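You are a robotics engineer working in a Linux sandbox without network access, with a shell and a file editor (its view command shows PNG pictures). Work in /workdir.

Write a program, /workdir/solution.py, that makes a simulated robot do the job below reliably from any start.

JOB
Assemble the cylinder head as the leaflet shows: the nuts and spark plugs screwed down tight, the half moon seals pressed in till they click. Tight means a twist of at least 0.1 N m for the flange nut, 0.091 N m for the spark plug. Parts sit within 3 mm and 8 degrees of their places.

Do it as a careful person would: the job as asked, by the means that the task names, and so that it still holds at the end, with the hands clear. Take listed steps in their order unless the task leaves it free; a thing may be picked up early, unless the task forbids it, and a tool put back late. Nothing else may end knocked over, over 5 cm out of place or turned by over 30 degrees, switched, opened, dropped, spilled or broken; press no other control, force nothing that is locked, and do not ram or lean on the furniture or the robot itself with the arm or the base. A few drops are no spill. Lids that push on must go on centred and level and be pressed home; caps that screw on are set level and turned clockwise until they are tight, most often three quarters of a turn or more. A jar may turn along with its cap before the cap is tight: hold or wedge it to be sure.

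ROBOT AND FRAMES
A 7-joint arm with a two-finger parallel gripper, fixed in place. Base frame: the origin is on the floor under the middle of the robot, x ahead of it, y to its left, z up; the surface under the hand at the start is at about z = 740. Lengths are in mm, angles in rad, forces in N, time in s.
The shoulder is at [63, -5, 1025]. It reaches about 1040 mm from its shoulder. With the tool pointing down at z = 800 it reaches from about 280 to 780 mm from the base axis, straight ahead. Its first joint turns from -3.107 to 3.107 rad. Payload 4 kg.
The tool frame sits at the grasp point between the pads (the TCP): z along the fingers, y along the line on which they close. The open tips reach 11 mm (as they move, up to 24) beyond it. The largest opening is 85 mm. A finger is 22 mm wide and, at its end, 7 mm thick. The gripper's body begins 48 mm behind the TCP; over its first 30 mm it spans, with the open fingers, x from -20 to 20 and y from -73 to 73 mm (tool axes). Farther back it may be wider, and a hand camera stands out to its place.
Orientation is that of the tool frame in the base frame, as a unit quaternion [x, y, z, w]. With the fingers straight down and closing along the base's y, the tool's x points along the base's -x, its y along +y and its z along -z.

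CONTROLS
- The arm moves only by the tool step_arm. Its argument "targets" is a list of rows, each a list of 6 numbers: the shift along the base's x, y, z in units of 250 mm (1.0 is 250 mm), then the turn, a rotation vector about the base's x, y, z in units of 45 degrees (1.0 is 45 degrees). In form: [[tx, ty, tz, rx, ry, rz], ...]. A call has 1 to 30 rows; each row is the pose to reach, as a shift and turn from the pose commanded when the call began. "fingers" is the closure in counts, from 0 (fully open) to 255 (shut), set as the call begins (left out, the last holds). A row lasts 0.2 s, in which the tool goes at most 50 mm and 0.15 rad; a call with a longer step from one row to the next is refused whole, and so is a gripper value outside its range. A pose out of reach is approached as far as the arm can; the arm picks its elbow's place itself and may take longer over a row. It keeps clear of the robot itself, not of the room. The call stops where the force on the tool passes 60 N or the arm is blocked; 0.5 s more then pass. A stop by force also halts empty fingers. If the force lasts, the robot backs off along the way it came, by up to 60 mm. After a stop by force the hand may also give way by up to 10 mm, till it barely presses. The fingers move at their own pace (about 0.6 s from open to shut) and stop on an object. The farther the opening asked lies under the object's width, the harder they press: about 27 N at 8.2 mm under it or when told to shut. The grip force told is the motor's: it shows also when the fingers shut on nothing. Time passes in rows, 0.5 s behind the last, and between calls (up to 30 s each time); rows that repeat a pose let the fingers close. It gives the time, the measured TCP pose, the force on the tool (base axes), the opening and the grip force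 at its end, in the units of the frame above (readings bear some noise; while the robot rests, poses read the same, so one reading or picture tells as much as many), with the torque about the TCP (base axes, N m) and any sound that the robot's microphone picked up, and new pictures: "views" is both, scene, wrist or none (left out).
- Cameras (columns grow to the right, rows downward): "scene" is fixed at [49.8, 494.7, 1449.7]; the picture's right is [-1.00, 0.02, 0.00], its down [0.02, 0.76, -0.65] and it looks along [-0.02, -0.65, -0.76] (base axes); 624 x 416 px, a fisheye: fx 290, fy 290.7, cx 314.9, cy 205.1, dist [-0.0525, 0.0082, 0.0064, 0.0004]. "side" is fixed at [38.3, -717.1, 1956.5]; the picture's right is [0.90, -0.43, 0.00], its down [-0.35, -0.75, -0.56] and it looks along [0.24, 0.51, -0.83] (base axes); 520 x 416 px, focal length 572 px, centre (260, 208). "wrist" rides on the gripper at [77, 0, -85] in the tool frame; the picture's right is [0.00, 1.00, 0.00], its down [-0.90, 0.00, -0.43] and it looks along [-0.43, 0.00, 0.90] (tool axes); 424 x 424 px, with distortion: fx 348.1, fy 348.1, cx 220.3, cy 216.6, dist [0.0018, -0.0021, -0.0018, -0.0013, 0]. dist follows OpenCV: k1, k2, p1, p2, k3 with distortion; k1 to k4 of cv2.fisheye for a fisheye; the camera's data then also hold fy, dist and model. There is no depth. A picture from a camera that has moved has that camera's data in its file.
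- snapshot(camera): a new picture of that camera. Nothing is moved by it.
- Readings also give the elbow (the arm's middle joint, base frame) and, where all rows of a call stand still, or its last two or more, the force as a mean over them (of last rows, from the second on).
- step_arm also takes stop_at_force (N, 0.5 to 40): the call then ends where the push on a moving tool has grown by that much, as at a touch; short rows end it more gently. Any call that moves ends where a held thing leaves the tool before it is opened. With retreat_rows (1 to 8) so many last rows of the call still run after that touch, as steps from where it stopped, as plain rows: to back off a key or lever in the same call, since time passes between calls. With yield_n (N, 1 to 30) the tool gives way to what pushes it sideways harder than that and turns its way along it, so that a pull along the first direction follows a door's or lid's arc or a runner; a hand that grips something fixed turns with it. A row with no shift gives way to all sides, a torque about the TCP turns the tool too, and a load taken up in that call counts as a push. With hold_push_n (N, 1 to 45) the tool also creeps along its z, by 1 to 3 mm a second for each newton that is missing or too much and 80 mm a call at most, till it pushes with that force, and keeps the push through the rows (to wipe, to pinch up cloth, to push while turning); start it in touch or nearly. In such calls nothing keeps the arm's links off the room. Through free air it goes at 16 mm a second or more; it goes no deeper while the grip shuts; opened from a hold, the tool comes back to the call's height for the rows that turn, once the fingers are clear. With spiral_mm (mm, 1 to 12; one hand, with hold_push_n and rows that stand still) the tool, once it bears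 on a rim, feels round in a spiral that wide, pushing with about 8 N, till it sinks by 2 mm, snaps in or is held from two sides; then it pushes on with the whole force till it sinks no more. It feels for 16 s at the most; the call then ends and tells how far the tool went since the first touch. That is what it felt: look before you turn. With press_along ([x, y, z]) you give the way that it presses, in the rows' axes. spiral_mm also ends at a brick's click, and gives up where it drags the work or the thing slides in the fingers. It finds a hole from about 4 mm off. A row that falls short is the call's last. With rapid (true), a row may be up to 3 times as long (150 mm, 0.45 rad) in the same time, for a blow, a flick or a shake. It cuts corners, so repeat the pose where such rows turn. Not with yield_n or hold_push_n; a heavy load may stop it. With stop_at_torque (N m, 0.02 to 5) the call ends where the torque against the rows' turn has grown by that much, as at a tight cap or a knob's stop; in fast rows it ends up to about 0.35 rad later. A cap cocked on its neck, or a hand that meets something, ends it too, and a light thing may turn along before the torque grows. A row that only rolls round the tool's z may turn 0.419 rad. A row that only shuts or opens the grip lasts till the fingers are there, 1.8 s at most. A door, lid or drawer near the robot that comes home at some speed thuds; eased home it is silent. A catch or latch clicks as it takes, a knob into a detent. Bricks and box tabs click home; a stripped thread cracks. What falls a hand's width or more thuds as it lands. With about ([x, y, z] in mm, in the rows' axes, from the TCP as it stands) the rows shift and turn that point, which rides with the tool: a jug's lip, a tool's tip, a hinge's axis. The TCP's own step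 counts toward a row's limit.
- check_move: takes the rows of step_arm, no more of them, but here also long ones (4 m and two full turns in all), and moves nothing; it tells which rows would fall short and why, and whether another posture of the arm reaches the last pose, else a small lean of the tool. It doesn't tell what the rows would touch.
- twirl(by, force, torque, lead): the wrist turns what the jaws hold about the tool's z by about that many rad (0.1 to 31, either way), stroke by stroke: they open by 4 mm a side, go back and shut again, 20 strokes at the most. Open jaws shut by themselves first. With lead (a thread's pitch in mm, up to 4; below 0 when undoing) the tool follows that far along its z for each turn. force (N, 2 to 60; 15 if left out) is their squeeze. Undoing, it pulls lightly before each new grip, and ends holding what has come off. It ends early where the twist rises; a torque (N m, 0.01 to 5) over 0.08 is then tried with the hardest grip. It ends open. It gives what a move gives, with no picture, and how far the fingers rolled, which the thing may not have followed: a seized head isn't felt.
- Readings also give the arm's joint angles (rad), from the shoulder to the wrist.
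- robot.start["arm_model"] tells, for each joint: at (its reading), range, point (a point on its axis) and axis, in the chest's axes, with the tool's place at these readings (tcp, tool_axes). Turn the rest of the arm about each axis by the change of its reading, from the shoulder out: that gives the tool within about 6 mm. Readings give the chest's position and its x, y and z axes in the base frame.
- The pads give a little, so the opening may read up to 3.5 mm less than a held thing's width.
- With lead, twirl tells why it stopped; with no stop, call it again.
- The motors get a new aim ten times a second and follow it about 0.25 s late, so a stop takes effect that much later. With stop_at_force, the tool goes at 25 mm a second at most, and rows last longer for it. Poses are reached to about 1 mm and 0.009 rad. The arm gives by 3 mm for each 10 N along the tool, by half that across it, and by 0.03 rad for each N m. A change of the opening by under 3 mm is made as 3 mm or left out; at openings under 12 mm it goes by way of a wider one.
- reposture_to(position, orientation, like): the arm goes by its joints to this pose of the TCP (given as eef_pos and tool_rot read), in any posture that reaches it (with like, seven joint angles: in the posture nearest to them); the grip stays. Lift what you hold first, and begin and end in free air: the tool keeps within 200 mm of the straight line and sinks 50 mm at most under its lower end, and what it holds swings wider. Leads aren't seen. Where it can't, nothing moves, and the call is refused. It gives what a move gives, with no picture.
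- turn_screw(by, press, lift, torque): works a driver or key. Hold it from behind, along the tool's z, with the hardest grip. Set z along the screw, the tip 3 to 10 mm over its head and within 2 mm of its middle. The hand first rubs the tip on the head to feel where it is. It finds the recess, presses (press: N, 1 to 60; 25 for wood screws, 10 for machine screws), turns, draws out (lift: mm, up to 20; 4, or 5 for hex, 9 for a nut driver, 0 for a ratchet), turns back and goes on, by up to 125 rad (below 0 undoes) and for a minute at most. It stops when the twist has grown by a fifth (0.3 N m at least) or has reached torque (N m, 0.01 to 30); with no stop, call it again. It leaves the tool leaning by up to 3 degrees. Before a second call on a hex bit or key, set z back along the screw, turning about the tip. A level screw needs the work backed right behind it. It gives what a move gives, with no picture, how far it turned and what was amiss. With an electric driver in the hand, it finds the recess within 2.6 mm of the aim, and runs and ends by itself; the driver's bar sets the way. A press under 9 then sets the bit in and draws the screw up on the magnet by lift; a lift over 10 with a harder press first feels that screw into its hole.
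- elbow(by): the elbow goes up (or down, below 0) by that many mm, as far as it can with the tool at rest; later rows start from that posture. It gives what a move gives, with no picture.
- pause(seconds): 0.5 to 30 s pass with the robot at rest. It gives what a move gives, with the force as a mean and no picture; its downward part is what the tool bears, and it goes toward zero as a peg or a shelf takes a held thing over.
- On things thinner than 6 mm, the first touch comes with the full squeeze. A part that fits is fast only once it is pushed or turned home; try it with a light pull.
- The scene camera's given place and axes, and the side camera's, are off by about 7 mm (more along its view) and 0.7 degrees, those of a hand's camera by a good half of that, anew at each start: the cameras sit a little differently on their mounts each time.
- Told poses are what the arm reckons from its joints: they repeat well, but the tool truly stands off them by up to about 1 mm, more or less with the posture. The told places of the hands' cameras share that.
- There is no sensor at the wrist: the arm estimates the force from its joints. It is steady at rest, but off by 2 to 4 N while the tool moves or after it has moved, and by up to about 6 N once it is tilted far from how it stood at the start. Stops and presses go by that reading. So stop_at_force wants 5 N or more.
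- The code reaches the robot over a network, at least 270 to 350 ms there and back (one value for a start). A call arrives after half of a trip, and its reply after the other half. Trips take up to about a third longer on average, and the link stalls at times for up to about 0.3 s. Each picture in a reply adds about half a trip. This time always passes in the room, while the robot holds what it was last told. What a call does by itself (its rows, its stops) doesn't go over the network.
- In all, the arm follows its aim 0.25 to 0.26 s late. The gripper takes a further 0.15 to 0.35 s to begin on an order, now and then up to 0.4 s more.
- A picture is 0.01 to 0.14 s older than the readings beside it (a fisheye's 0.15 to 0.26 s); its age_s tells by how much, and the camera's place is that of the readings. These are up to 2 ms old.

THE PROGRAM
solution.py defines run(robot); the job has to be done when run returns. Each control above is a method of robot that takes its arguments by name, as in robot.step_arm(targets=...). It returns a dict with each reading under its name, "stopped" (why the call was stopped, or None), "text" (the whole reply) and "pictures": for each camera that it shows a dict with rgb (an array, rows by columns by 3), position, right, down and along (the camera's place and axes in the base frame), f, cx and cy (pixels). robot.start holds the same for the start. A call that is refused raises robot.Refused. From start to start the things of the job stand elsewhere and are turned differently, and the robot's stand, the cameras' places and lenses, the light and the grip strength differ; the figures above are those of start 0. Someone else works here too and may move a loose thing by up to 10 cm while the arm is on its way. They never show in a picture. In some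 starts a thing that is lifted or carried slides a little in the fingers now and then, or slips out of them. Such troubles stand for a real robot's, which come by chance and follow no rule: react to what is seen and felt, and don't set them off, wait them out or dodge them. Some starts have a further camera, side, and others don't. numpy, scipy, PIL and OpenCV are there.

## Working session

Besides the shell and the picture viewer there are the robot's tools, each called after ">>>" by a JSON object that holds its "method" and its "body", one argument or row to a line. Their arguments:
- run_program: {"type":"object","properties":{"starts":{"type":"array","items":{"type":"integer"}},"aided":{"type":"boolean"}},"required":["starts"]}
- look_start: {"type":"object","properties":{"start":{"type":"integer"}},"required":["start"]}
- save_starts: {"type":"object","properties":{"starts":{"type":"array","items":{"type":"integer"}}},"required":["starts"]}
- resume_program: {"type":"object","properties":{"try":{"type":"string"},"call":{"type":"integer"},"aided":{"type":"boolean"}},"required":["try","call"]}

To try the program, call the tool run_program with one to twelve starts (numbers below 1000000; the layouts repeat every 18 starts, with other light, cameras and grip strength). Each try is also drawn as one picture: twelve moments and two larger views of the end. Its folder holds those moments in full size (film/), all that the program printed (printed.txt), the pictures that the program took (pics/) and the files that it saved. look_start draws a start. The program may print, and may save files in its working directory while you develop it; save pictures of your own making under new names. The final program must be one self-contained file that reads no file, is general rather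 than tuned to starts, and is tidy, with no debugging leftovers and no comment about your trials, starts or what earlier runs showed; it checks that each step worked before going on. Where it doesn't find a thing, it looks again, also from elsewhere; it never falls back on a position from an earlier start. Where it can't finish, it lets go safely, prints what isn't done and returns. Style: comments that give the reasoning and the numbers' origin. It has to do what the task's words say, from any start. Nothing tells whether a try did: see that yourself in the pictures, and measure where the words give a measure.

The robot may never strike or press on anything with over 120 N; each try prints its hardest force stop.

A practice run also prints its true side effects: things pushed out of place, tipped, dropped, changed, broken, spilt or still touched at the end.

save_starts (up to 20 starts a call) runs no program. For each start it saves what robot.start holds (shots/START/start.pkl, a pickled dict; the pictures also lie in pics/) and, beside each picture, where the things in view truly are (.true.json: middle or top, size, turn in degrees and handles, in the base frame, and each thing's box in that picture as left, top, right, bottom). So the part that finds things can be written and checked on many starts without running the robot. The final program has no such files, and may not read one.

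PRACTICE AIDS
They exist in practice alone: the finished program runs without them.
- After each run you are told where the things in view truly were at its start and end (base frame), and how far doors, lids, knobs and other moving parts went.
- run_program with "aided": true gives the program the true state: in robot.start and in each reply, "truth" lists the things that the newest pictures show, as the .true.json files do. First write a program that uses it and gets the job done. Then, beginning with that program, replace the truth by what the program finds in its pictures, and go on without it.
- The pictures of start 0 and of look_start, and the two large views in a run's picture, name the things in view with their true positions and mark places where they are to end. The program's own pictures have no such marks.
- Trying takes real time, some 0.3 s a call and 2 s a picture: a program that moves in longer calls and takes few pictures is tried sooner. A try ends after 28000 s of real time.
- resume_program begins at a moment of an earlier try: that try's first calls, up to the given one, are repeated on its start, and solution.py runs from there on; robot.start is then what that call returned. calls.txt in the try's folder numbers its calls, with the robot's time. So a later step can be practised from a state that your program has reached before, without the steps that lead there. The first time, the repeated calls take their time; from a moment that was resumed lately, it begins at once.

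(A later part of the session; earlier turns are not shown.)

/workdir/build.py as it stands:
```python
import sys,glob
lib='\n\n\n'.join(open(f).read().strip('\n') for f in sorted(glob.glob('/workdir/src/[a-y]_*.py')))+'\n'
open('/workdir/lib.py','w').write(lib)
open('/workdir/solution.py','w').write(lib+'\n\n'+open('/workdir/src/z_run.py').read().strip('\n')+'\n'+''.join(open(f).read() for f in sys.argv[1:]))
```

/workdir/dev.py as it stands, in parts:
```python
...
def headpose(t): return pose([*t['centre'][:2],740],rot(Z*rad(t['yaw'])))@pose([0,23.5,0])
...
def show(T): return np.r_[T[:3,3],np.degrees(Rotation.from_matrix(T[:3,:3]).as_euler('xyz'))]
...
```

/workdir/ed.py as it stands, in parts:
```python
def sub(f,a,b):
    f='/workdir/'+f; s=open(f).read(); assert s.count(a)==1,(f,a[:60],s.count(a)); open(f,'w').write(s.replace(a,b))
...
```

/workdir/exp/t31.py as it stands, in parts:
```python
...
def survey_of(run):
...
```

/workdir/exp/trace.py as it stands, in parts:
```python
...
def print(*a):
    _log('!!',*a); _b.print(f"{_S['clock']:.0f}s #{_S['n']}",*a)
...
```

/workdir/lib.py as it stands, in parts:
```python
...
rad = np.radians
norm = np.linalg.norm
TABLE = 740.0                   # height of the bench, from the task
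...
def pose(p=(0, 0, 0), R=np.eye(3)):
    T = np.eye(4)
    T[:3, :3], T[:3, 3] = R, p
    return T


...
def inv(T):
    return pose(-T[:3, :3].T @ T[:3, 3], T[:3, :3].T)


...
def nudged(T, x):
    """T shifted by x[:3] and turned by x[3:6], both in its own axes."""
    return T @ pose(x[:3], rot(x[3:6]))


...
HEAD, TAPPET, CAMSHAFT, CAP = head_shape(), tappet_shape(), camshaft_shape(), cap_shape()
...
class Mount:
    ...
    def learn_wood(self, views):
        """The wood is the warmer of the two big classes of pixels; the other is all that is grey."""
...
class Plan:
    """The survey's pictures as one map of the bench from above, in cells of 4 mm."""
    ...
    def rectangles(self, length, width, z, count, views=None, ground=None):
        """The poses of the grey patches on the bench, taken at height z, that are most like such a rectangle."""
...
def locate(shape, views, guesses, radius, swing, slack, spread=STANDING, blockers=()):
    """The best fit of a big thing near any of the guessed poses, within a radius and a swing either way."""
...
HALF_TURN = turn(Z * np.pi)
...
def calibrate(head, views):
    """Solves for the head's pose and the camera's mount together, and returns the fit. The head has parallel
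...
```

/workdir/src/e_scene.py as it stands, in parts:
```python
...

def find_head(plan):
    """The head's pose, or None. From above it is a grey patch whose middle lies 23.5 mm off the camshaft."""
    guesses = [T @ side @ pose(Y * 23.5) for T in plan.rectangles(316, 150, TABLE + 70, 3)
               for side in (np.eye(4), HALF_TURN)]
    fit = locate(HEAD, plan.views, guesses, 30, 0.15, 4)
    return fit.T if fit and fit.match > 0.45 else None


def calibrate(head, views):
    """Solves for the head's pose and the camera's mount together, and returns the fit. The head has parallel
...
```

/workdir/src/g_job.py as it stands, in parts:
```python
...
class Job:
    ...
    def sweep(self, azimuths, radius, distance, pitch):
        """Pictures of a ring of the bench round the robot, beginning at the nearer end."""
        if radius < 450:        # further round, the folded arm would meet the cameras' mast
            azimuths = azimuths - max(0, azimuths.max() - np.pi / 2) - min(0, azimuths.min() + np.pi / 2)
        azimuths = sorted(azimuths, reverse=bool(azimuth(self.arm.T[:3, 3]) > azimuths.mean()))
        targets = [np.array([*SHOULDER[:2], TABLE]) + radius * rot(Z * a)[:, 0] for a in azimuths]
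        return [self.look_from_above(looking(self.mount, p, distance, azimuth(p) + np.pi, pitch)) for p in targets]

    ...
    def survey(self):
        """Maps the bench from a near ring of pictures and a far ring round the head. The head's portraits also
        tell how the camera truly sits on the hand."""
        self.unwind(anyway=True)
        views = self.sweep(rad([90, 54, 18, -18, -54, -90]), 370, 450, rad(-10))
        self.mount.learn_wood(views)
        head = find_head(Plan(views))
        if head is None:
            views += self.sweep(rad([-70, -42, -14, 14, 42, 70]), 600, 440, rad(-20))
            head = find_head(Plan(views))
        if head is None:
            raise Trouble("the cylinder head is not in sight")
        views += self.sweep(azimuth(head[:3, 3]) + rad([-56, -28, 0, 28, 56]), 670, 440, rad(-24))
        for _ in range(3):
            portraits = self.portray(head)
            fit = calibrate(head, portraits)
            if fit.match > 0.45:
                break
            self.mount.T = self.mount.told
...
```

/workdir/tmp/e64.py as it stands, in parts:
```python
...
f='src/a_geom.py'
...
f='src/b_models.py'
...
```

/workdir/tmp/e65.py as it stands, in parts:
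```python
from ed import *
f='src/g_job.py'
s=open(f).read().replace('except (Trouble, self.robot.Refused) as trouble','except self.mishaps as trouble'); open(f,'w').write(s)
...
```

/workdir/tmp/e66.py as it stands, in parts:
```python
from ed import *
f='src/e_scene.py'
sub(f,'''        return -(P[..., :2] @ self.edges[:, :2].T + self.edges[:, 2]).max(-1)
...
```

```bash
cd /workdir && cat src/d_arm.py src/z_run.py && cat tmp/q3.py && cat exp/t31.py && cat exp/trace.py
```

```text
# ---------------------------------------------------------------- the arm

# Link lengths as robot.start["arm_model"] gives them.
UPPER_ARM, FOREARM, HAND = 420.8, 314.4, 309.5
SHOULDER = np.array([60.0, 0, 1025])
REACH = (252.0, 724.0)          # shoulder to wrist; the elbow's ends give 243 and 735


def posture(T):
    """Joint angles that put the tool at T with the elbow up; None if it is out of reach."""
    z = T[:3, 2]
    v = T[:3, 3] - HAND * z - SHOULDER
    d = norm(v)
    if not REACH[0] - 2 < d < REACH[1] + 2 or np.hypot(*v[:2]) < 150:
        return None
    azimuth = np.arctan2(v[1], v[0])
    out = np.array([np.cos(azimuth), np.sin(azimuth), 0])
    left = np.array([-out[1], out[0], 0])
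    elbow = np.arccos((d * d - UPPER_ARM ** 2 - FOREARM ** 2) / (2 * UPPER_ARM * FOREARM))
    rise = np.arcsin(v[2] / d) + np.arccos((UPPER_ARM ** 2 + d * d - FOREARM ** 2) / (2 * UPPER_ARM * d))
    fore = out * np.cos(rise - elbow) + Z * np.sin(rise - elbow)
    hinge, bend = unit(np.cross(fore, z)), angle(fore, z)
    twist = np.arctan2(-np.cross(left, hinge) @ fore, left @ hinge)
    spin = np.arctan2(np.cross(hinge, T[:3, 1]) @ z, -hinge @ T[:3, 1])
    return np.array([azimuth, np.pi / 2 - rise, 0, elbow, twist, bend, spin])


def strain(T):
    """How awkward a tool pose is for the arm: 0 is easy, inf is not to be used."""
    q = posture(T)
    # The joints end at 3.05 (5th, 7th) and 2.04 (6th); the wrist is singular where the 6th is 0.
    if q is None or abs(q[4]) > 1.75 or not 0.22 < q[5] < 1.93 or abs(q[6]) > 2.95:
        return np.inf
    return (0.3 * q[4] ** 2 + 0.05 * q[6] ** 2 + 8 * max(0, abs(q[6]) - 2.2) ** 2
            + 3 * max(0, 0.45 - q[5]) + 3 * max(0, q[5] - 1.75))


def to_polar(T):
    """A tool pose as the wrist's azimuth and radius, the TCP's height, the lean and the spin."""
    wrist = T[:3, 3] - HAND * T[:3, 2] - SHOULDER
    azimuth = np.arctan2(wrist[1], wrist[0])
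    R = rot(-Z * azimuth) @ T[:3, :3]
    lean = align(-Z, R[:, 2])
    x = lean.T @ R[:, 0]
    return np.array([azimuth, np.hypot(*wrist[:2]), T[2, 3], *rotvec(lean)[:2], np.arctan2(x[1], x[0])])


def from_polar(c):
    """The inverse of to_polar; the wrist is drawn in or out as far as the arm's reach asks."""
    R = rot(Z * c[0]) @ rot([c[3], c[4], 0]) @ heading(c[5] + np.pi)
    height = c[2] - HAND * R[2, 2] - SHOULDER[2]
    r = np.clip(c[1], *np.sqrt(np.maximum(np.square(REACH) - height ** 2, 0)))
    return pose(SHOULDER + [r * np.cos(c[0]), r * np.sin(c[0]), height] + HAND * R[:, 2], R)


def line_path(A, B, step=45.0, twist=0.14):
    """Poses along the straight line from A to B, within the limits of a row (50 mm, 0.15 rad)."""
    d, w = B[:3, 3] - A[:3, 3], rotvec(B[:3, :3] @ A[:3, :3].T)
    n = max(1, int(np.ceil(max(norm(d) / step, norm(w) / twist))))
    return [pose(A[:3, 3] + d * k / n, rot(w * k / n) @ A[:3, :3]) for k in range(1, n + 1)]


def polar_path(a, b, step):
    """Poses from a to b (polar), so that the way stays in reach and the last joint in range.

    The wrist takes the chord, which keeps a carried part over the bench, but stays 230 mm off the shoulder."""
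    def between(t):
        c, swing = a + (b - a) * t, np.clip(abs(b[0] - a[0]), 0.01, 3.0)
        chord = np.sin(swing) / (np.sin((1 - t) * swing) / a[1] + np.sin(t * swing) / b[1])
        c[1] = max(chord, min(a[1], b[1], 230))
        return from_polar(c)

    times = np.linspace(0, 1, 25 + int(20 * abs(b[0] - a[0])))
    fine = [between(t) for t in times]
    rows = np.cumsum([0] + [max(norm(Q[:3, 3] - P[:3, 3]) / step, norm(rotvec(Q @ inv(P))) / 0.135)
                            for P, Q in zip(fine, fine[1:])])
    marks = np.linspace(0, rows[-1], int(rows[-1]) + 2)[1:]
    return [between(t) for t in np.interp(marks, rows, times)]


def counts(width):
    """The closure to ask for an opening; the jaws are linear."""
    return int(np.clip(round(255 * (1 - width / STROKE)), 0, 255))


class Arm:
    """The robot's controls in terms of poses. Moves start from the measured pose, so nothing drifts."""

    def __init__(self, robot):
        self.robot, self.heard = robot, ""
        self.note(robot.start)

    def note(self, reply):
        self.reply = reply
        self.T = pose(reply["eef_pos"], Rotation.from_quat(reply["tool_rot"]).as_matrix())
        self.width = reply["grip_width"]
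        self.stopped = reply.get("stopped") or ""
        self.heard += str(reply.get("heard") or "")
        self.joints = np.array(reply["joint angles"], float)
        return reply

    def rows(self, path):
        return [[float(x) for x in (*(P[:3, 3] - self.T[:3, 3]) / 250,
                                    *rotvec(P[:3, :3] @ self.T[:3, :3].T) / (np.pi / 4))] for P in path]

    def follow(self, path, rest=0, views=None, **options):
        """Runs through the poses, in as few calls as may be. False if the arm stopped or fell short."""
        path = [path[0]] + [P for A, B in zip(path, path[1:]) for P in line_path(A, B, 48, 0.147)] + [path[-1]] * rest
        while path:
            path[:1] = line_path(self.T, path[0], 48, 0.147)
            part = list(itertools.takewhile(
                lambda P: norm(rotvec(P[:3, :3] @ self.T[:3, :3].T)) < 2.9, path[:30]))
            path = path[len(part):]
            if views and not path:
                options["views"] = views
            self.note(self.robot.step_arm(targets=self.rows(part), **options))
            if self.stopped or "out of reach" in self.reply["text"]:
                return False
        return True

    def stand(self, rows, **options):
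        """Rows that stand still, while the jaws or a press do their work."""
        self.note(self.robot.step_arm(targets=[[0.0] * 6] * rows, **options))

    def rise(self, z):
        self.follow(self.legs(self.T, z, 30)[0] or [self.T])

    def legs(self, T, over, step):
        """The way to T as three paths: up to the height over, across, and down."""
        a, b, q = to_polar(self.T), to_polar(T), posture(T)
        a[5] = self.joints[6] + wrap(a[5] - self.joints[6])
        if q is not None:
            b[5] = q[6] + wrap(b[5] - q[6])
        up, down = a.copy(), b.copy()
        up[2], down[2] = max(a[2], over), max(b[2], over)
        return [polar_path(c, d, step) if norm(c - d) > 0.5 or c is up else []
                for c, d in ((a, up), (up, down), (down, b))]


def run(robot):
    job = Job(robot)
    try:
        job.assemble()
        print("The cylinder head is assembled.")
    except Exception as trouble:        # whatever the cause, the hand lets go safely
        print(f"Not finished: {trouble}. Still to fit: {job.left_to_do()}.")
    job.withdraw()
import sys; sys.path.insert(0,'exp')
from t31 import *
run='037_start31'
V,tr=survey_of(run); m=V[0].mount; print(len(V))
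H=headpose([t for t in tr if t['name']=='cylinder head'][0]); print(show(H))
for a,b in ((0,6),(0,12),(12,18),(12,24),(24,30)):
    m.learn_wood(V[a:a+6]); plan=Plan(V[a:b]); print(a,b,m.wood)
    for T in plan.rectangles(316,150,TABLE+70,3):
        for side in (np.eye(4),HALF_TURN):
            G=T@side@pose(Y*23.5); f=locate(HEAD,plan.views,[G],30,0.15,4)
            if f: print('   ',show(inv(H)@G)[[0,1,5]],show(inv(H)@f.T)[[0,1,5]],round(f.match,2),f.seen)
import PIL.Image
PIL.Image.fromarray(np.vstack([np.hstack([v.rgb for v in V[k:k+3]]) for k in (0,3)])).save('tmp/a.png')
# replay of the survey
from dev import *
import sys
def survey_of(run):
    ns=numbers(run); R=[]
    for n in ns:
        r=pickle.load(open(f'runs/{run}/v{n:04d}.pkl','rb'))
        if r['things']: break
        R.append(r)
    m=Mount(toolof(R[0]),R[0]['pictures']['wrist'])
    V=[View(r['pictures']['wrist'],toolof(r),r['grip_width'],m) for r in R]
    tr={}
    for r in R:
        for t in r.get('truth',[]): tr[t['name'],tuple(np.round(np.array(t['centre'])/5))]=t
    return V,list(tr.values())
if __name__=='__main__':
  for run in sys.argv[1:]:
    V,tr=survey_of(run); m=V[0].mount; t0=time.time()
    m.learn_wood(V[:6]); head=find_head(Plan(V[:6])); fit=calibrate(head,V[-4:])
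    sc=Scene(Plan(V[:-4]),Thing(HEAD,fit.T)); sc.find_leaflet(); sc.take_stock(V)
    print(run,len(V),f'match {fit.match:.2f} {time.time()-t0:.0f}s',[(t.shape.name,round(t.merit,2)) for t in sc.furniture])
    used=set()
    for t in tr:
        if t['name'] in NAMES:
            c=np.array(t['centre']); b=min(sc.loose,key=lambda q:norm(q.at-c))
            if norm(b.at-c)>12: print('   MISSED',t['name'],c.round())
            else:
                used.add(id(b))
                if b.shape is not NAMES[t['name']]: print('   WRONG',t['name'],'as',b.shape.name,round(b.merit,2))
    for q in sc.loose:
        if id(q) not in used: print('   FALSE',q.shape.name,q.at.round(),f'm{q.merit:.2f} credit {sc.credit(q,q.shape):.2f}')
    print('   least credit',sorted(round(sc.credit(q,q.shape),2) for q in sc.loose if id(q) in used)[:3])

# ---- development tracing
import pickle as _pk, builtins as _b, traceback as _tb, time as _time, sys as _sys
np.set_printoptions(precision=2,suppress=True,linewidth=220)
_S=dict(n=0,job=None,clock=0,truth={})
_STD=('clock','eef_pos','tool_rot','ft_force','ft_torque','grip_width','gripper_force','joint angles','elbow',"joints allow a turn about the tool's z of",'chest position','chest axes')
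_NAMES={'bucket tappet':TAPPET,'cam bearing cap':CAP,'camshaft':CAMSHAFT,'flange nut':NUT,'half moon seal':SEAL,'spark plug':PLUG,'cylinder head':HEAD}
def _log(*a):
    with open('log.txt','a') as f: _b.print(*a,file=f)
def print(*a):
    _log('!!',*a); _b.print(f"{_S['clock']:.0f}s #{_S['n']}",*a)
def _show(T): return np.r_[T[:3,3],np.degrees(Rotation.from_matrix(T[:3,:3]).as_euler('xyz'))].round(1)
def _true(shape,p):
    L=[t for t in _S.get('last',[]) if _NAMES.get(t['name']) is shape]
    if not L: return ''
    t=min(L,key=lambda t:norm(t['centre']-p)); return f"TRUE d={(np.array(t['centre'])-p).round(1)} yaw {t['yaw']} tilt {t['tilt']}"
class _Proxy:
    def __init__(s,r): s.r=r; s.start=r.start; s.Refused=r.Refused
    def __getattr__(s,name):
        def call(**k):
            if _S['clock']>_S.get('budget',3000): raise SystemError('dev budget')
            rep=getattr(s.r,name)(**k); _S['n']+=1; _S['clock']=rep['clock']; j=_S['job']
            f=_sys._getframe(1); who=[]
            while f:
                if f.f_code.co_name not in('follow','drive','feel','slide','call','wrapped','run','assemble','install','<listcomp>','_run','<module>') and 'self' in f.f_locals and isinstance(f.f_locals['self'],Job): who.append(f.f_code.co_name)
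                f=f.f_back
            extra=[l.split('; the commanded')[0] for l in rep['text'].split('\n') if l.split(':')[0] not in _STD and 'picture' not in l]
            T=pose(rep['eef_pos'],Rotation.from_quat(rep['tool_rot']).as_matrix()); tip=T[:3,3]+tip_reach(rep['grip_width'])*T[:3,2]
            H=j.scene.head.T if j and j.scene else np.eye(4)
            _log(f"#{_S['n']} {rep['clock']:.0f}s {'<'.join(who[:3])} {name if name!='step_arm' else len(k['targets'])}",{a:b for a,b in k.items() if a not in('targets','views')} or '',apply(inv(H),tip).round(1),'F',(rep['ft_force']@H[:3,:3]).round(1),'w',rep['grip_width'],'PIC' if rep.get('pictures') else '',*[e[:230] for e in extra])
            if rep.get('pictures'):
                _S['last']=rep.get('truth',[])
                _pk.dump(dict(rep,tag='<'.join(who[:3]),n=_S['n'],mount=j.mount.T,wood=j.mount.wood,fitted=[(s.name,T) for s,T in j.scene.fitted] if j.scene else [],losses=j.scene.losses if j.scene else [],held=j.held and (j.held.shape.name,j.held.T),things=[(t.shape.name,t.T,t.merit) for t in j.scene.things()] if j.scene else []),open(f"v{_S['n']:04d}.pkl",'wb'))
            return rep
        return call
def _wrap(cls,name,after):
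    f=getattr(cls,name)
    def wrapped(self,*a,**k):
        t=_time.process_time(); r=f(self,*a,**k); _log(f'   {name} ({_time.process_time()-t:.1f}s cpu):',*after(self,a,r)); return r
    setattr(cls,name,wrapped)
def _thing(t): return f'{t.shape.name} {_show(t.T)} m{t.merit:.2f} {_true(t.shape,t.at)}' if t else 'None'
_wrap(Job,'survey',lambda s,a,r:[_show(inv(s.mount.told)@s.mount.T)]+['\n      '+_thing(t) for t in s.scene.things()]+[_pk.dump((s.scene.plan.edges,s.scene.plan.bare),open('plan.pkl','wb')) or ''])
_wrap(Scene,'review',lambda s,a,r:['was',_thing(a[1]),'\n       now',_thing(r)])
_wrap(Scene,'scan',lambda s,a,r:[_thing(t) for t in r])
_wrap(Planner,'direct',lambda s,a,r:[r and (_show(r.g),r.opening)])
_wrap(Planner,'restaging',lambda s,a,r:[r and (_show(r.g),r.opening,r.cost,np.array(s.laying(a[0].shape,r)))])
_wrap(Planner,'dragging',lambda s,a,r:[r and (_show(r[0]),r[1])])
_wrap(Planner,'putting_down',lambda s,a,r:[r is not None and _show(r)])
_wrap(Job,'in_hand',lambda s,a,r:[_show(pose(r.at-s.held.at,r.T[:3,:3]@s.held.T[:3,:3].T)),f'm{r.merit:.2f}',_true(r.shape,apply(s.arm.T,s.held.at))])
_wrap(Job,'measure_head',lambda s,a,r:[_show(s.scene.head.T),_true(HEAD,apply(s.scene.head.T,[0,-23.5,62.5]))])
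_wrap(Scene,'seek',lambda s,a,r:[r])
_wrap(Scene,'changes',lambda s,a,r:[_thing(t) for t in r])
_wrap(Scene,'examine',lambda s,a,r:[a[1].name,r is not None and _show(inv(a[2])@r),np.round(getattr(s,'evidence',0),2),_true(a[1],apply(s.head.T,a[2][:3,3]))])
_Fit=Fit.__init__
def _fit(self,shape,T,views,*a,**k):
    _Fit(self,shape,T,views,*a,**k); who=_sys._getframe(1).f_code.co_name
    if who in _LOUD: _log(f'      fit {who} {shape.name} n{len(views)} d={_show(inv(T)@self.T)} m{self.match:.2f} seen{self.seen}')
_wrap(Scene,'puzzle_out',lambda s,a,r:[a[2],_thing(r)])
_LOUD=('reach_for','fit_head')
Fit.__init__=_fit
_init=Job.__init__
def _jinit(self,robot): _S['job']=self; _init(self,robot)
Job.__init__=_jinit
_run=run
def run(robot):
    try: _run(_Proxy(robot))
    except Exception: print(_tb.format_exc()[-900:])
    print('end')
```

```bash
cd /workdir && cat > exp/t50.py <<'EOF'
# uncalibrated / calibrated head matches over the runs
import sys; sys.path.insert(0,'exp')
from t31 import *
import glob,os
for d in sorted(glob.glob('runs/03[67]_start*')+glob.glob('runs/024_start*')):
    run=os.path.basename(d)
    try: V,tr=survey_of(run)
    except Exception as e: print(run,'x',e); continue
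    m=V[0].mount
    m.learn_wood(V[:6]); plan=Plan(V[:6])
    H=headpose([t for t in tr if t['name']=='cylinder head'][0])
    out=[]
    for T in plan.rectangles(316,150,TABLE+70,3):
        for side in (np.eye(4),HALF_TURN):
            G=T@side@pose(Y*23.5); f=locate(HEAD,plan.views,[G],30,0.15,4)
            if f: out.append((f.match*min(f.seen,100),round(f.match,2),f.seen,norm(show(inv(H)@f.T)[[0,1,5]]).round(0)))
    out.sort(reverse=True)
    fit=calibrate(H,V[-4:])
    print(run,len(V),[(o[1],o[2],float(o[3])) for o in out],'calibrated',round(fit.match,2),flush=True)
EOF
timeout 560 ./py exp/t50.py
```

```text
024_start19 15 [(np.float64(0.74), 541, 2.0), (np.float64(0.37), 533, 60.0), (np.float64(0.3), 864, 54.0), (np.float64(0.19), 550, 170.0), (np.float64(0.18), 918, 198.0), (np.float64(0.17), 428, 196.0)] calibrated 0.74
024_start22 15 [(np.float64(0.76), 790, 3.0), (np.float64(0.3), 511, 63.0), (np.float64(0.29), 881, 86.0), (np.float64(0.16), 731, 186.0), (np.float64(0.16), 870, 203.0), (np.float64(0.13), 410, 200.0)] calibrated 0.75
024_start24 19 [(np.float64(0.8), 960, 3.0), (np.float64(0.37), 798, 59.0), (np.float64(0.26), 1054, 82.0), (np.float64(0.22), 1069, 187.0), (np.float64(0.13), 990, 192.0), (np.float64(0.13), 736, 188.0)] calibrated 0.78
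024_start25 15 [(np.float64(0.71), 1089, 1.0), (np.float64(0.22), 1071, 60.0), (np.float64(0.19), 1076, 171.0), (np.float64(0.19), 1023, 84.0), (np.float64(0.15), 1027, 201.0), (np.float64(0.15), 943, 189.0)] calibrated 0.75
024_start26 15 [(np.float64(0.62), 947, 3.0), (np.float64(0.27), 972, 60.0), (np.float64(0.23), 751, 88.0), (np.float64(0.17), 790, 197.0), (np.float64(0.16), 923, 171.0), (np.float64(0.16), 979, 205.0)] calibrated 0.6
024_start34 15 [(np.float64(0.74), 696, 2.0), (np.float64(0.33), 603, 58.0), (np.float64(0.26), 781, 89.0), (np.float64(0.18), 648, 179.0), (np.float64(0.15), 684, 197.0), (np.float64(0.14), 482, 190.0)] calibrated 0.75
036_start18 15 [(np.float64(0.62), 938, 5.0), (np.float64(0.29), 1087, 61.0), (np.float64(0.23), 920, 83.0), (np.float64(0.2), 1030, 182.0), (np.float64(0.18), 906, 194.0), (np.float64(0.12), 1130, 195.0)] calibrated 0.63
036_start20 15 [(np.float64(0.72), 699, 2.0), (np.float64(0.27), 856, 95.0), (np.float64(0.24), 555, 58.0), (np.float64(0.17), 633, 171.0), (np.float64(0.17), 374, 189.0), (np.float64(0.13), 738, 190.0)] calibrated 0.71
036_start21 15 [(np.float64(0.77), 956, 3.0), (np.float64(0.35), 1011, 60.0), (np.float64(0.32), 1127, 60.0), (np.float64(0.23), 967, 180.0), (np.float64(0.2), 1029, 192.0), (np.float64(0.17), 1109, 201.0)] calibrated 0.78
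036_start23 15 [(np.float64(0.65), 1118, 5.0), (np.float64(0.28), 1126, 34.0), (np.float64(0.28), 1037, 93.0), (np.float64(0.17), 1067, 171.0), (np.float64(0.14), 943, 196.0), (np.float64(0.13), 1185, 189.0)] calibrated 0.7
036_start24 15 [(np.float64(0.81), 698, 4.0), (np.float64(0.37), 643, 60.0), (np.float64(0.28), 702, 83.0), (np.float64(0.24), 752, 187.0), (np.float64(0.13), 773, 201.0), (np.float64(0.12), 637, 191.0)] calibrated 0.78
036_start27 15 [(np.float64(0.75), 1022, 2.0), (np.float64(0.33), 974, 57.0), (np.float64(0.32), 982, 55.0), (np.float64(0.24), 1028, 172.0), (np.float64(0.18), 1088, 194.0), (np.float64(0.18), 1090, 204.0)] calibrated 0.77
036_start28 15 [(np.float64(0.76), 959, 2.0), (np.float64(0.31), 927, 58.0), (np.float64(0.28), 787, 92.0), (np.float64(0.25), 965, 184.0), (np.float64(0.2), 944, 192.0), (np.float64(0.14), 801, 183.0)] calibrated 0.78
036_start29 15 [(np.float64(0.78), 911, 2.0), (np.float64(0.33), 837, 64.0), (np.float64(0.32), 869, 86.0), (np.float64(0.21), 866, 202.0), (np.float64(0.18), 922, 185.0), (np.float64(0.14), 764, 206.0)] calibrated 0.76
037_start24 15 [(np.float64(0.81), 693, 4.0), (np.float64(0.36), 639, 60.0), (np.float64(0.28), 692, 83.0), (np.float64(0.25), 750, 187.0), (np.float64(0.14), 772, 201.0), (np.float64(0.13), 609, 191.0)] calibrated 0.78
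037_start27 15 [(np.float64(0.75), 1024, 2.0), (np.float64(0.33), 976, 57.0), (np.float64(0.3), 1069, 55.0), (np.float64(0.23), 1034, 171.0), (np.float64(0.21), 1103, 198.0), (np.float64(0.18), 1091, 203.0)] calibrated 0.77
037_start28 15 [(np.float64(0.76), 962, 2.0), (np.float64(0.32), 922, 58.0), (np.float64(0.27), 790, 92.0), (np.float64(0.24), 964, 184.0), (np.float64(0.19), 938, 192.0), (np.float64(0.14), 810, 183.0)] calibrated 0.77
037_start29 15 [(np.float64(0.78), 905, 2.0), (np.float64(0.32), 833, 64.0), (np.float64(0.31), 869, 86.0), (np.float64(0.22), 913, 185.0), (np.float64(0.21), 859, 202.0), (np.float64(0.14), 757, 206.0)] calibrated 0.77
037_start30 15 [(np.float64(0.76), 1028, 1.0), (np.float64(0.31), 967, 91.0), (np.float64(0.31), 999, 59.0), (np.float64(0.2), 1077, 185.0), (np.float64(0.17), 1012, 199.0), (np.float64(0.14), 1000, 205.0)] calibrated 0.76
037_start31 45 [(np.float64(0.41), 958, 2.0), (np.float64(0.23), 995, 55.0), (np.float64(0.21), 1069, 56.0), (np.float64(0.19), 1032, 173.0), (np.float64(0.18), 1138, 204.0), (np.float64(0.17), 952, 199.0)] calibrated 0.74
```

View /workdir/tmp/a.png

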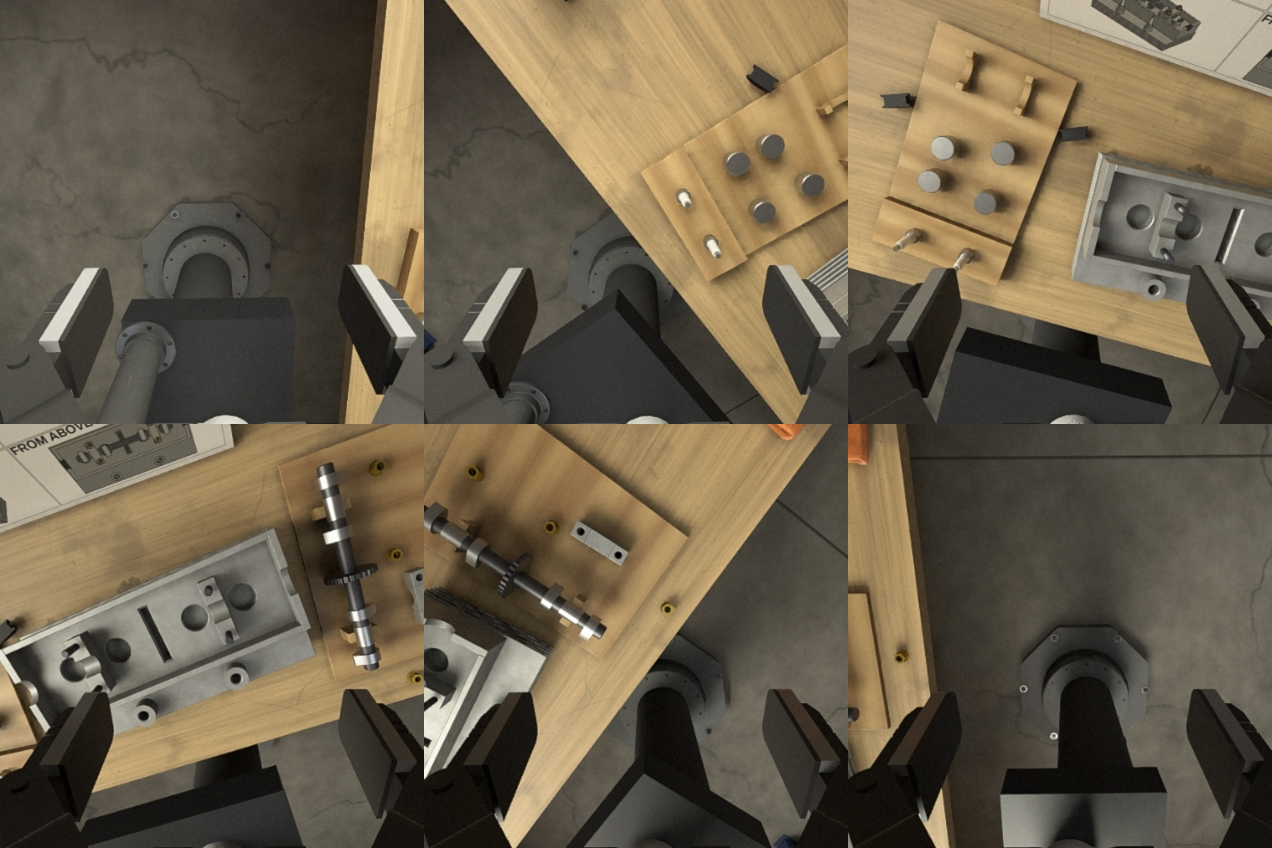

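```bash
cd /workdir && grep -n "survey" runs/037_start31/log.txt | tail -3 | cut -c1-220; for r in runs/03[67]_start*; do echo -n "$r "; grep -h "^   survey" $r/log.txt | cut -c1-100; echo; done; cat src/c_vision.py
```

```text
54:#52 157s look_from_above<portray<survey 6 {'fingers': 0} [ 520.8 -142.1  981.5] F [-0.6  0.8  0.1] w 85.1 PIC
55:#53 160s look_from_above<portray<survey 14 {'fingers': 0} [ 431.8 -165.4  990.3] F [-0.8  0.4  0. ] w 85.1 PIC
57:   survey (36.0s cpu): [ -0.3   3.5 -11.8   0.3  -0.2   0.8] 
runs/036_start18    survey (52.3s cpu): [1.  5.2 3.2 0.3 0.3 0. ] 

runs/036_start20    survey (37.2s cpu): [-3.3 -0.2  1.4  0.3  0.   0.1] 

runs/036_start21    survey (48.1s cpu): [ 0.8  4.4 -0.8  0.2  0.1 -0.1] 

runs/036_start23    survey (45.4s cpu): [ 2.4  3.9 -2.3  0.4  0.  -0.2] 

runs/036_start24    survey (37.2s cpu): [-2.1  1.8  1.4  0.2 -0.2 -0.3] 

runs/036_start27    survey (45.0s cpu): [ 1.7  3.7 -5.  -0.  -0.3  0.3] 

runs/036_start28    survey (41.8s cpu): [-1.4  2.2 -5.  -0.1  0.3  0.2] 

runs/036_start29    survey (45.8s cpu): [ 2.4  1.6 -1.3  0.3 -0.1 -0.2] 

runs/037_start24    survey (21.5s cpu): [-2.1  1.7  1.3  0.2 -0.2 -0.3] 

runs/037_start27    survey (25.8s cpu): [ 1.7  3.8 -5.1 -0.  -0.3  0.3] 

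runs/037_start28    survey (23.3s cpu): [-1.3  2.2 -5.1 -0.1  0.3  0.2] 

runs/037_start29    survey (27.2s cpu): [ 2.2  1.8 -1.4  0.3 -0.1 -0.3] 

runs/037_start30    survey (22.8s cpu): [ 0.3  1.3  2.   0.4  0.  -0.2] 

runs/037_start31    survey (36.0s cpu): [ -0.3   3.5 -11.8   0.3  -0.2   0.8] 

# ---------------------------------------------------------------- seeing

def told_pose(picture):
    u, _, v = np.linalg.svd(np.array([picture["right"], picture["down"], picture["along"]]).T)
    return pose(picture["position"], u @ v)


class Mount:
    """The hand camera: where it sits on the tool, as told and as calibrated, and how the bench looks to it."""

    def __init__(self, tool, picture):
        self.told = self.T = inv(tool) @ told_pose(picture)
        self.wood = None

    def learn_wood(self, views):
        """The wood is the warmer of the two big classes of pixels; the other is all that is grey."""
        tints = np.hstack([np.array(view.tints)[:, view.rgb[..., 0] > 60][:, ::7] for view in views])
        split = np.median(tints[0])
        for _ in range(20):
            split = (np.median(tints[0, tints[0] >= split]) + np.median(tints[0, tints[0] <= split])) / 2
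        self.wood = np.median(tints[:, tints[0] >= split], 1)


class View:
    """A picture from the hand camera."""

    def __init__(self, picture, tool, width, mount):
        self.rgb, self.mount, self.fingers = picture["rgb"], mount, fingers(min(85, round(width)))
        # The picture's axes are told with more digits than the tool's.
        self.tool = pose(tool[:3, 3], told_pose(picture)[:3, :3] @ mount.told[:3, :3].T)
        self.focal = np.array([picture["f"], picture.get("fy", picture["f"])])
        self.centre = np.array([picture["cx"], picture["cy"]])
        self.dist = np.array(picture.get("dist", np.zeros(5)), float)
        self.size = np.array(self.rgb.shape[1::-1])
        # In logarithms a contrast is the same in light and in shade; 25 counts keep the grain in the dark down.
        self.image = np.log(cv2.GaussianBlur(self.rgb.astype(np.float32), (0, 0), 0.6) + 25)

    @property
    def T(self):
        return self.tool @ self.mount.T

    def tints(self):
        """Warmth (red over blue), yellowness and brightness, as logarithms; the first two ignore shadows."""
        r, g, b = np.log(cv2.GaussianBlur(self.rgb.astype(np.float32), (0, 0), 0.8) + 6).transpose(2, 0, 1)
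        return r - b, 2 * g - r - b, g

    def colours(self):
        """From 0 to 1, how much each pixel is wood, and how much more grey, brass, red or black than the wood near it.

        Grey things are 0.3 to 0.6 less warm than the wood, brass is 0.3 to 0.7 yellower, rubber 0.7 and more darker.
        The floor can be as warm as the wood, but is far darker."""
        usual = self.mount.wood
        wood = ((abs(self.tints[0] - usual[0]) < 0.2) & (self.tints[2] > usual[2] - 0.7)).astype(np.float32)
        share = cv2.blur(wood, (91, 91)) + 0.01
        warm, yellow, bright = (tint - (cv2.blur(tint * wood, (91, 91)) + 0.01 * np.float32(level)) / share
                                for tint, level in zip(self.tints, usual))
        grey = np.clip(-warm / 0.2 - 0.5, 0, 1)
        return {"wood": wood, "grey": grey, "brass": np.clip(yellow / 0.2 - 0.5, 0, 1) * np.clip(warm / 0.2 + 1, 0, 1),
                "red": (warm > 0.3) & (yellow < -0.15),
                "black": np.clip(-bright / 0.4 - 1, 0, 1) * np.maximum(grey, np.clip(-bright / 0.4 - 3, 0, 1))}

    def edge_maps(self):
        """For 8 directions of the normal, how clear an edge each pixel has (0 to 255)."""
        gx, gy = (cv2.Sobel(self.image, -1, dx, 1 - dx, scale=1 / 8) for dx in (1, 0))
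        a, b = (gx * gx - gy * gy).sum(2), 2 * (gx * gy).sum(2)
        across = [np.maximum(a * np.cos(t) + b * np.sin(t), 0) for t in np.arange(8) * np.pi / 4]
        return np.stack([255 * g / (g + FAINT ** 2) for g in across], -1).astype(np.uint8)

    def silhouette(self, things):
        """The pixels that the things (body, pose) cover."""
        mask = np.zeros(self.rgb.shape[:2], np.uint8)
        for body, T in things:
            for corners in body.pieces:
                p = apply(inv(self.T) @ T, corners)
                p = p[p[:, 2] > 5]
                if len(p) > 2:
                    uv = np.clip(p[:, :2] / p[:, 2:] * self.focal + self.centre, -2e4, 2e4)
                    cv2.fillConvexPoly(mask, cv2.convexHull((uv * 8).astype(np.int32)), 1, shift=3)
        return mask

    def scale(self, p):
        """Pixels per mm at a point."""
        return self.focal[0] / max(apply(inv(self.T), p)[2], 30)

    def pixels(self, p):
        """Where points in the camera's own frame show."""
        x, y = np.moveaxis(np.clip(p[..., :2] / np.maximum(p[..., 2:], 1), -2, 2), -1, 0)
        k1, k2, p1, p2, k3 = self.dist
        r2 = x * x + y * y
        gain = 1 + r2 * (k1 + r2 * (k2 + r2 * k3))
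        return np.stack([x * gain + 2 * p1 * x * y + p2 * (r2 + 2 * x * x),
                         y * gain + 2 * p2 * x * y + p1 * (r2 + 2 * y * y)], -1) * self.focal + self.centre

    def project(self, P):
        return self.pixels(apply(inv(self.T), P))

    def ground(self, uv, z):
        """The point at height z that shows at each pixel."""
        K = np.array([[self.focal[0], 0, self.centre[0]], [0, self.focal[1], self.centre[1]], [0, 0, 1]])
        flat = cv2.undistortPoints(np.asarray(uv, float).reshape(-1, 1, 2), K, self.dist)[:, 0]
        rays = np.c_[flat, np.ones(len(flat))] @ self.T[:3, :3].T
        points = self.T[:3, 3] + rays * (z - self.T[2, 3]) / np.minimum(rays[:, 2:], -0.05)
        return points.reshape(*np.shape(uv)[:-1], 3)

    def shows(self, P, blockers=(), margin=4):
        """Whether each point lies in the picture, and not behind the fingers or a blocker (body, pose)."""
        uv = self.project(P)
        seen = (uv > margin).all(1) & (uv < self.size - 1 - margin).all(1)
        for body, T in [(self.fingers, self.tool), *blockers]:
            if seen.any():
                back = inv(T)
                seen[seen] = ~body.hides(apply(back, P[seen]), apply(back, self.T[:3, 3]),
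                                         -1.0 if body is self.fingers else 0.8)
        return seen

    def outline(self, shape, T, blockers=(), tweak=np.zeros(6)):
        """The visible edges of a shape at T: points in the camera's frame, their pixels, their normals there."""
        local = inv(nudged(self.T, tweak)) @ T
        E = shape.edges(inv(local)[:3, 3])
        E = E[self.shows(apply(T, E[:, :3]), blockers)]
        p = apply(local, E[:, :3])
        uv = self.pixels(p)
        along = (self.pixels(p + E[:, 3:] @ local[:3, :3].T * 0.1) - uv) * p[:, 2:] / self.focal * 10
        keep = norm(along, axis=1) > 0.25       # an edge seen end-on has no direction
        return p[keep], uv[keep], unit(along[keep]) @ [[0, 1], [-1, 0]]

    def edge_near(self, uv, normals, reach):
        """The offset along each normal to the likeliest edge within reach (px), and that edge's contrast."""
        s = np.arange(-reach - 1, reach + 1.01, 0.5)
        spots = (uv[:, None, None] + s[:, None, None] * normals[:, None, None]
                 + np.array([[-1], [0], [1]]) * (normals @ [[0, 1], [-1, 0]])[:, None, None])
        spots = spots.reshape(len(uv), -1, 2).astype(np.float32)
        profile = cv2.remap(self.image, spots, None, cv2.INTER_CUBIC, borderMode=cv2.BORDER_REPLICATE)
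        profile = profile.reshape(len(uv), len(s), 3, 3).mean(2)
        slope, s = norm(profile[:, 2:] - profile[:, :-2], axis=2), s[1:-1]
        peaks = (slope[:, 1:-1] >= slope[:, 2:]) & (slope[:, 1:-1] > slope[:, :-2])
        merit = peaks * np.sqrt(slope[:, 1:-1]) * np.exp(-(s[1:-1] / reach) ** 2)
        i, rows = merit.argmax(1) + 1, np.arange(len(uv))
        a, b, c = slope[rows, i - 1], slope[rows, i], slope[rows, i + 1]
        offset = s[i] + np.clip(0.25 * (a - c) / np.minimum(a - 2 * b + c, -1e-6), -0.5, 0.5)
        return offset, peaks.any(1) * b * b / (b * b + FAINT ** 2)


FAINT = 0.07                    # an edge of this slope (per px, in log colour) counts half; wood grain has less
VIEW_SPREAD = [0.25] * 3 + [0.0007] * 3     # how far the camera stands off the arm's reckoning from pose to pose
MOUNT_SPREAD = [4.0] * 3 + [0.008] * 3      # the task's figures for the told mount
LYING = [5, 5, 3, 0.08, 0.08, 0.3]          # the doubts about a first guess: shift, then turn
TUMBLED = [8, 8, 8, 0.25, 0.25, 0.25]
LEVEL = [30, 30, 30, 0.002, 0.002, 0.5]
STANDING = [30, 30, 0.3, 0.0005, 0.0005, 0.5]


class Fit:
    """A shape's pose T, moved until its edges lie on the pictures' edges.

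    spread is the doubt about the given pose (shift, then turn, in the given axes); reach lists the search
    widths in px, round by round. With calibrate the camera's mount is solved for as well.
    match is the share of the visible edges that were found, seen their number."""

    def __init__(self, shape, T, views, spread, reach=(5, 3, 2, 2), blockers=(), axes=np.eye(3), calibrate=False):
        self.shape, self.T = shape, T
        mount = views[0].mount
        prior = np.concatenate([spread, MOUNT_SPREAD if calibrate else [1e-6] * 6, VIEW_SPREAD * len(views)]) ** -2.0
        x = np.zeros(len(prior))
        if calibrate:
            off = inv(mount.told) @ mount.T
            x[6:12] = *off[:3, 3], *rotvec(off)
        for width in reach:
            J, d, contrast = self.measure(views, x, width, blockers, axes)
            step = np.zeros(len(x))
            for _ in range(4):      # reweighting, so that foreign edges lose their say
                weight = contrast / (1 + ((d - J @ step) / max(width / 4, 0.45)) ** 2) / max(width / 4, 0.6) ** 2
                step = np.linalg.solve((J.T * weight) @ J + np.diag(prior), (J.T * weight) @ d - prior * x)
            x += step
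            self.T = pose(self.T[:3, 3] + axes @ step[:3], rot(axes @ step[3:6]) @ self.T[:3, :3])
            if calibrate:
                mount.T = nudged(mount.told, x[6:12])
        hits = contrast * np.exp(-((d - J @ step) / 0.9) ** 2)
        self.seen, self.match = len(hits), hits.sum() / max(len(hits), 1)

    def measure(self, views, x, width, blockers, axes):
        """Each edge point's offset from its edge in the picture, and how the unknowns move it."""
        rows = [np.zeros((0, len(x) + 2))]
        for i, view in enumerate(views):
            own = slice(12 + 6 * i, 18 + 6 * i)
            p, uv, normals = view.outline(self.shape, self.T, blockers, x[own])
            if len(p):
                g = normals * view.focal / p[:, 2:]
                g = np.c_[g, -(g * p[:, :2]).sum(1) / p[:, 2]]
                lever = p - apply(inv(view.T), self.T[:3, 3])
                R = view.T[:3, :3].T @ axes
                J = np.zeros((len(p), len(x)))
                J[:, :6] = np.c_[g @ R, np.cross(lever, g) @ R]
                J[:, 6:12] = J[:, own] = -np.c_[g, np.cross(p, g)]
                rows.append(np.column_stack([J, *view.edge_near(uv, normals, width)]))
        rows = np.vstack(rows)
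        return rows[:, :-2], rows[:, -2], rows[:, -1]


def grow(mask, px):
    n = 2 * int(round(px)) + 1
    return cv2.dilate(mask, cv2.getStructuringElement(cv2.MORPH_ELLIPSE, (n, n)))


def search(shape, views, turns, spots, slack, blockers=(), resting=True):
    """For each turn of a shape, the spot at which most of its edges lie within slack mm of the pictures' edges.

    The spots are for its lowest point if it is resting, else for its middle. Returns (score, pose) for each turn."""
    middle = spots.mean(0)
    maps = [cv2.GaussianBlur(grow(view.edge_maps, 0.6 * slack * view.scale(middle)), (0, 0),
                             0.5 * slack * view.scale(middle)) for view in views]
    results = []
    for R in turns:
        lift = -Z * (shape.body.points @ R[2]).min() * resting
        total, count = np.zeros(len(spots)), 0
        for view, edges in zip(views, maps):
            _, uv, normals = view.outline(shape, pose(middle + lift, R), blockers)
            shifts = view.project(spots + lift) - view.project(middle + lift)
            u, v = (np.clip((uv[:, None, i] + shifts[:, i] + 0.5).astype(int), 0, view.size[i] - 1) for i in (0, 1))
            bins = np.round(np.arctan2(normals[:, 1], normals[:, 0]) * 8 / np.pi).astype(int) % 8
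            total += edges[v, u, bins[:, None]].sum(0)
            count += len(uv)
        results.append((total.max() / 255 / (count + 10), pose(spots[total.argmax()] + lift, R)))
    return results
```

```bash
cd /workdir && cat > tmp/e1.py <<'EOF'
from ed import *
sub('src/e_scene.py','''def find_head(plan):
    """The head's pose, or None. From above it is a grey patch whose middle lies 23.5 mm off the camshaft."""''','''def find_head(plan, least):
    """The head's pose, or None if less than that share of its edges is found. From above it is a grey patch
    whose middle lies 23.5 mm off the camshaft."""''')
sub('src/e_scene.py','return fit.T if fit and fit.match > 0.45 else None\n\n\ndef calibrate','return fit.T if fit and fit.match > least else None\n\n\ndef calibrate')
sub('src/g_job.py','''        head = find_head(Plan(views))
        if head is None:
            views += self.sweep(rad([-70, -42, -14, 14, 42, 70]), 600, 440, rad(-20))
            head = find_head(Plan(views))
''','''        head = find_head(Plan(views), 0.45)
        if head is None:    # a camera that sits far off its told place blurs the fit; the portraits will tell
            views += self.sweep(rad([-70, -42, -14, 14, 42, 70]), 600, 440, rad(-20))
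            head = find_head(Plan(views), 0.2)
''')
sub('src/c_vision.py','''MOUNT_SPREAD = [4.0] * 3 + [0.008] * 3      # the task's figures for the told mount''','''MOUNT_SPREAD = [4.0, 4.0, 7.0] + [0.008] * 3    # the task's figures for the told mount: more along its view''')
EOF
./py tmp/e1.py && python build.py exp/trace.py && sed -i 's/find_head(Plan(V\[:6\]))/find_head(Plan(V[:6]),0.2)/' exp/t31.py && cat > exp/t51.py <<'EOF'
# robustness of the survey against the mount's error
import sys; sys.path.insert(0,'exp')
from t31 import *
rng=np.random.default_rng(int(sys.argv[1]))
for run in sys.argv[2:]:
    V,tr=survey_of(run); m=V[0].mount
    m.learn_wood(V[:6])
    H=headpose([t for t in tr if t['name']=='cylinder head'][0])
    ref=calibrate(H,V[-4:]); M=m.T.copy()
    for k in range(5):
        e=rng.normal(size=6)*[5,5,11,0.011,0.011,0.011]
        m.told=m.T=nudged(M,e)
        plan=Plan(V[:6])
        guesses=[T@side@pose(Y*23.5) for T in plan.rectangles(316,150,TABLE+70,3) for side in (np.eye(4),HALF_TURN)]
        f=locate(HEAD,plan.views,guesses,30,0.15,4)
        fit=calibrate(f.T,V[-4:])
        print(run,np.r_[e[:3],np.degrees(e[3:])].round(1),'first',round(f.match,2),show(inv(H)@f.T)[[0,1,5]],'cal',round(fit.match,2),'/',round(ref.match,2),show(inv(M)@m.T),flush=True)
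EOF
(timeout 550 ./py exp/t51.py 1 037_start31 036_start18 024_start26 > tmp/o1.txt 2>&1 &  timeout 550 ./py exp/t51.py 2 036_start23 037_start28 024_start25 > tmp/o2.txt 2>&1; wait); cat tmp/o1.txt tmp/o2.txt
```

```text
037_start31 [ 1.7  4.1  3.6 -0.8  0.6  0.3] first 0.6 [-0.17 -8.44 -0.28] cal 0.54 / 0.74 [ 3.98  1.8   1.03 -0.07  0.05  0.17]
037_start31 [-2.7  2.9  4.   0.2  0.   0.3] first 0.71 [-3.23 -1.18 -0.37] cal 0.74 / 0.74 [ 0.2   0.06 -0.02  0.01 -0.03  0.08]
037_start31 [-3.7 -0.8 -5.3  0.4  0.  -0.2] first 0.7 [-2.38  6.06  0.13] cal 0.74 / 0.74 [ 0.1   0.06 -0.04  0.01 -0.02  0.04]
037_start31 [-3.9 -1.3  0.1 -0.2  0.8  0.6] first 0.69 [ 1.56  0.99 -0.56] cal 0.74 / 0.74 [ 0.14  0.03 -0.01  0.01 -0.02  0.08]
037_start31 [-13.6  -9.4  -1.9  -0.3   0.1   0.1] first 0.52 [-8.43 14.11 -0.11] cal 0.47 / 0.74 [-9.4  -5.69 -1.66 -0.06 -0.26  0.08]
036_start18 [10.6 -5.6 -4.2  1.3  0.4  0.4] first 0.37 [ -9.9  -13.95  -1.27] cal 0.37 / 0.63 [ 19.2  -13.05  -5.03   0.    -0.5   -0.13]
036_start18 [-2.6 -8.2  1.8  0.1 -0.8 -0.4] first 0.54 [ 6.12 -8.75  0.01] cal 0.63 / 0.63 [-0.01 -0.01  0.01 -0.   -0.   -0.03]
036_start18 [-0.4 -4.7 -1.1  0.1  0.  -0.3] first 0.64 [-0.3  -5.25 -0.21] cal 0.63 / 0.63 [-0.07  0.01 -0.01  0.    0.01 -0.03]
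036_start18 [ 3.   4.5  3.5 -0.5  0.5 -0.3] first 0.61 [-4.7   7.96 -0.33] cal 0.47 / 0.63 [ 2.27  2.94  1.05 -0.03  0.23  0.03]
036_start18 [ 4.4 -5.4 10.1 -0.  -0.8 -0.2] first 0.42 [-0.2  -4.55 -0.4 ] cal 0.63 / 0.63 [ 0.15 -0.02  0.03  0.   -0.03  0.02]
024_start26 [  0.3   1.4 -10.8  -0.7   0.1  -0.3] first 0.24 [ 0.69 -1.17  0.15] cal 0.6 / 0.6 [ 0.02  0.02 -0.03  0.   -0.01 -0.  ]
024_start26 [  1.2   3.8 -18.1   0.2   0.8  -0.2] first 0.19 [ 1.86  5.28 -0.65] cal 0.6 / 0.6 [-0.03  0.07 -0.06  0.01  0.   -0.01]
024_start26 [-4.1  3.8  2.8  0.6 -0.2 -0.9] first 0.61 [-7.14 -1.33  0.9 ] cal 0.6 / 0.6 [-0.08  0.07 -0.04  0.01  0.01 -0.05]
024_start26 [-0.6 -2.2  8.5  0.1 -1.  -0.8] first 0.46 [-7.74  0.61  0.57] cal 0.6 / 0.6 [ 0.11 -0.01  0.03  0.   -0.02 -0.01]
024_start26 [ 4.4  3.4 -7.  -0.   0.3  0.3] first 0.56 [ 5.38  0.72 -0.18] cal 0.6 / 0.6 [ 0.17  0.02  0.01  0.   -0.02  0.05]
036_start23 [ 0.9 -2.6 -4.5 -1.5  1.1  0.7] first 0.34 [ 4.94 -6.45 -0.97] cal 0.51 / 0.7 [ 2.98  2.75  1.26 -0.05  0.11  0.01]
036_start23 [-1.6  3.9  3.1 -0.3  0.6 -0.2] first 0.62 [ 1.12 -4.82 -0.1 ] cal 0.7 / 0.7 [-0.13  0.04 -0.03  0.    0.02 -0.04]
036_start23 [-1.6 -4.   5.  -0.1  0.3 -0.4] first 0.64 [0.54 2.84 0.1 ] cal 0.7 / 0.7 [-0.12  0.   -0.01 -0.    0.02 -0.05]
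036_start23 [ 0.6 -4.5  9.3  0.1  0.2  0.3] first 0.4 [ 4.41  4.39 -0.5 ] cal 0.7 / 0.7 [ 0.03  0.01  0.01  0.   -0.    0.01]
036_start23 [-5.1  3.9 22.6 -1.  -1.1 -0.9] first 0.29 [-12.23  -4.13   1.44] cal 0.49 / 0.7 [-3.55  3.56  1.75  0.    0.02 -0.03]
037_start28 [ 4.2  0.6 11.9  0.5  0.1  0.2] first 0.47 [ 4.27 -1.21  0.18] cal 0.77 / 0.77 [ 0.03  0.03  0.01  0.01 -0.    0.02]
037_start28 [ -0.8   4.3 -12.4  -0.3   0.2   1.1] first 0.27 [ 2.09 -1.44 -0.03] cal 0.77 / 0.77 [ 0.16  0.02 -0.02  0.   -0.02  0.07]
037_start28 [-3.8 -5.4 -6.2  0.6 -0.1  0.8] first 0.74 [-1.59 10.2  -0.39] cal 0.77 / 0.77 [ 0.12  0.    0.01  0.01 -0.02  0.06]
037_start28 [-9.4  5.6 11.4 -0.9  0.1  0.8] first 0.47 [ -9.2  -12.33  -0.22] cal 0.49 / 0.77 [-7.21  9.04  3.76  0.05  0.08  0.36]
037_start28 [ 0.4  5.  26.1  0.2 -0.2 -0.5] first 0.33 [-9.16 -7.53  0.64] cal 0.55 / 0.77 [-3.25  4.54  1.79  0.1   0.06  0.08]
024_start25 [ 3.2 -1.  -2.  -0.1  0.4 -0.7] first 0.68 [-4.04 -0.88  0.29] cal 0.75 / 0.75 [-0.1  -0.05  0.02 -0.01  0.02 -0.04]
024_start25 [ -7.6 -12.2  13.2   0.    1.   -0. ] first 0.23 [ -2.34 -11.57  -0.17] cal 0.49 / 0.75 [  3.81 -11.4   -4.02  -0.24   0.02  -0.29]
024_start25 [-3.7  2.4 -0.8 -0.8 -0.6  1.1] first 0.54 [ 8.68  3.01 -1.27] cal 0.75 / 0.75 [ 0.32 -0.14  0.06 -0.02 -0.05  0.1 ]
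024_start25 [ 1.8  2.1 -3.  -0.4  0.6 -0.1] first 0.68 [-0.66  5.21 -0.28] cal 0.75 / 0.75 [-0.02 -0.04  0.01 -0.01  0.   -0.02]
024_start25 [ -3.8  -0.7 -10.    0.1   0.7  -0.5] first 0.62 [-1.28 -2.83  0.1 ] cal 0.75 / 0.75 [-0.18  0.01 -0.01 -0.    0.03 -0.07]
```

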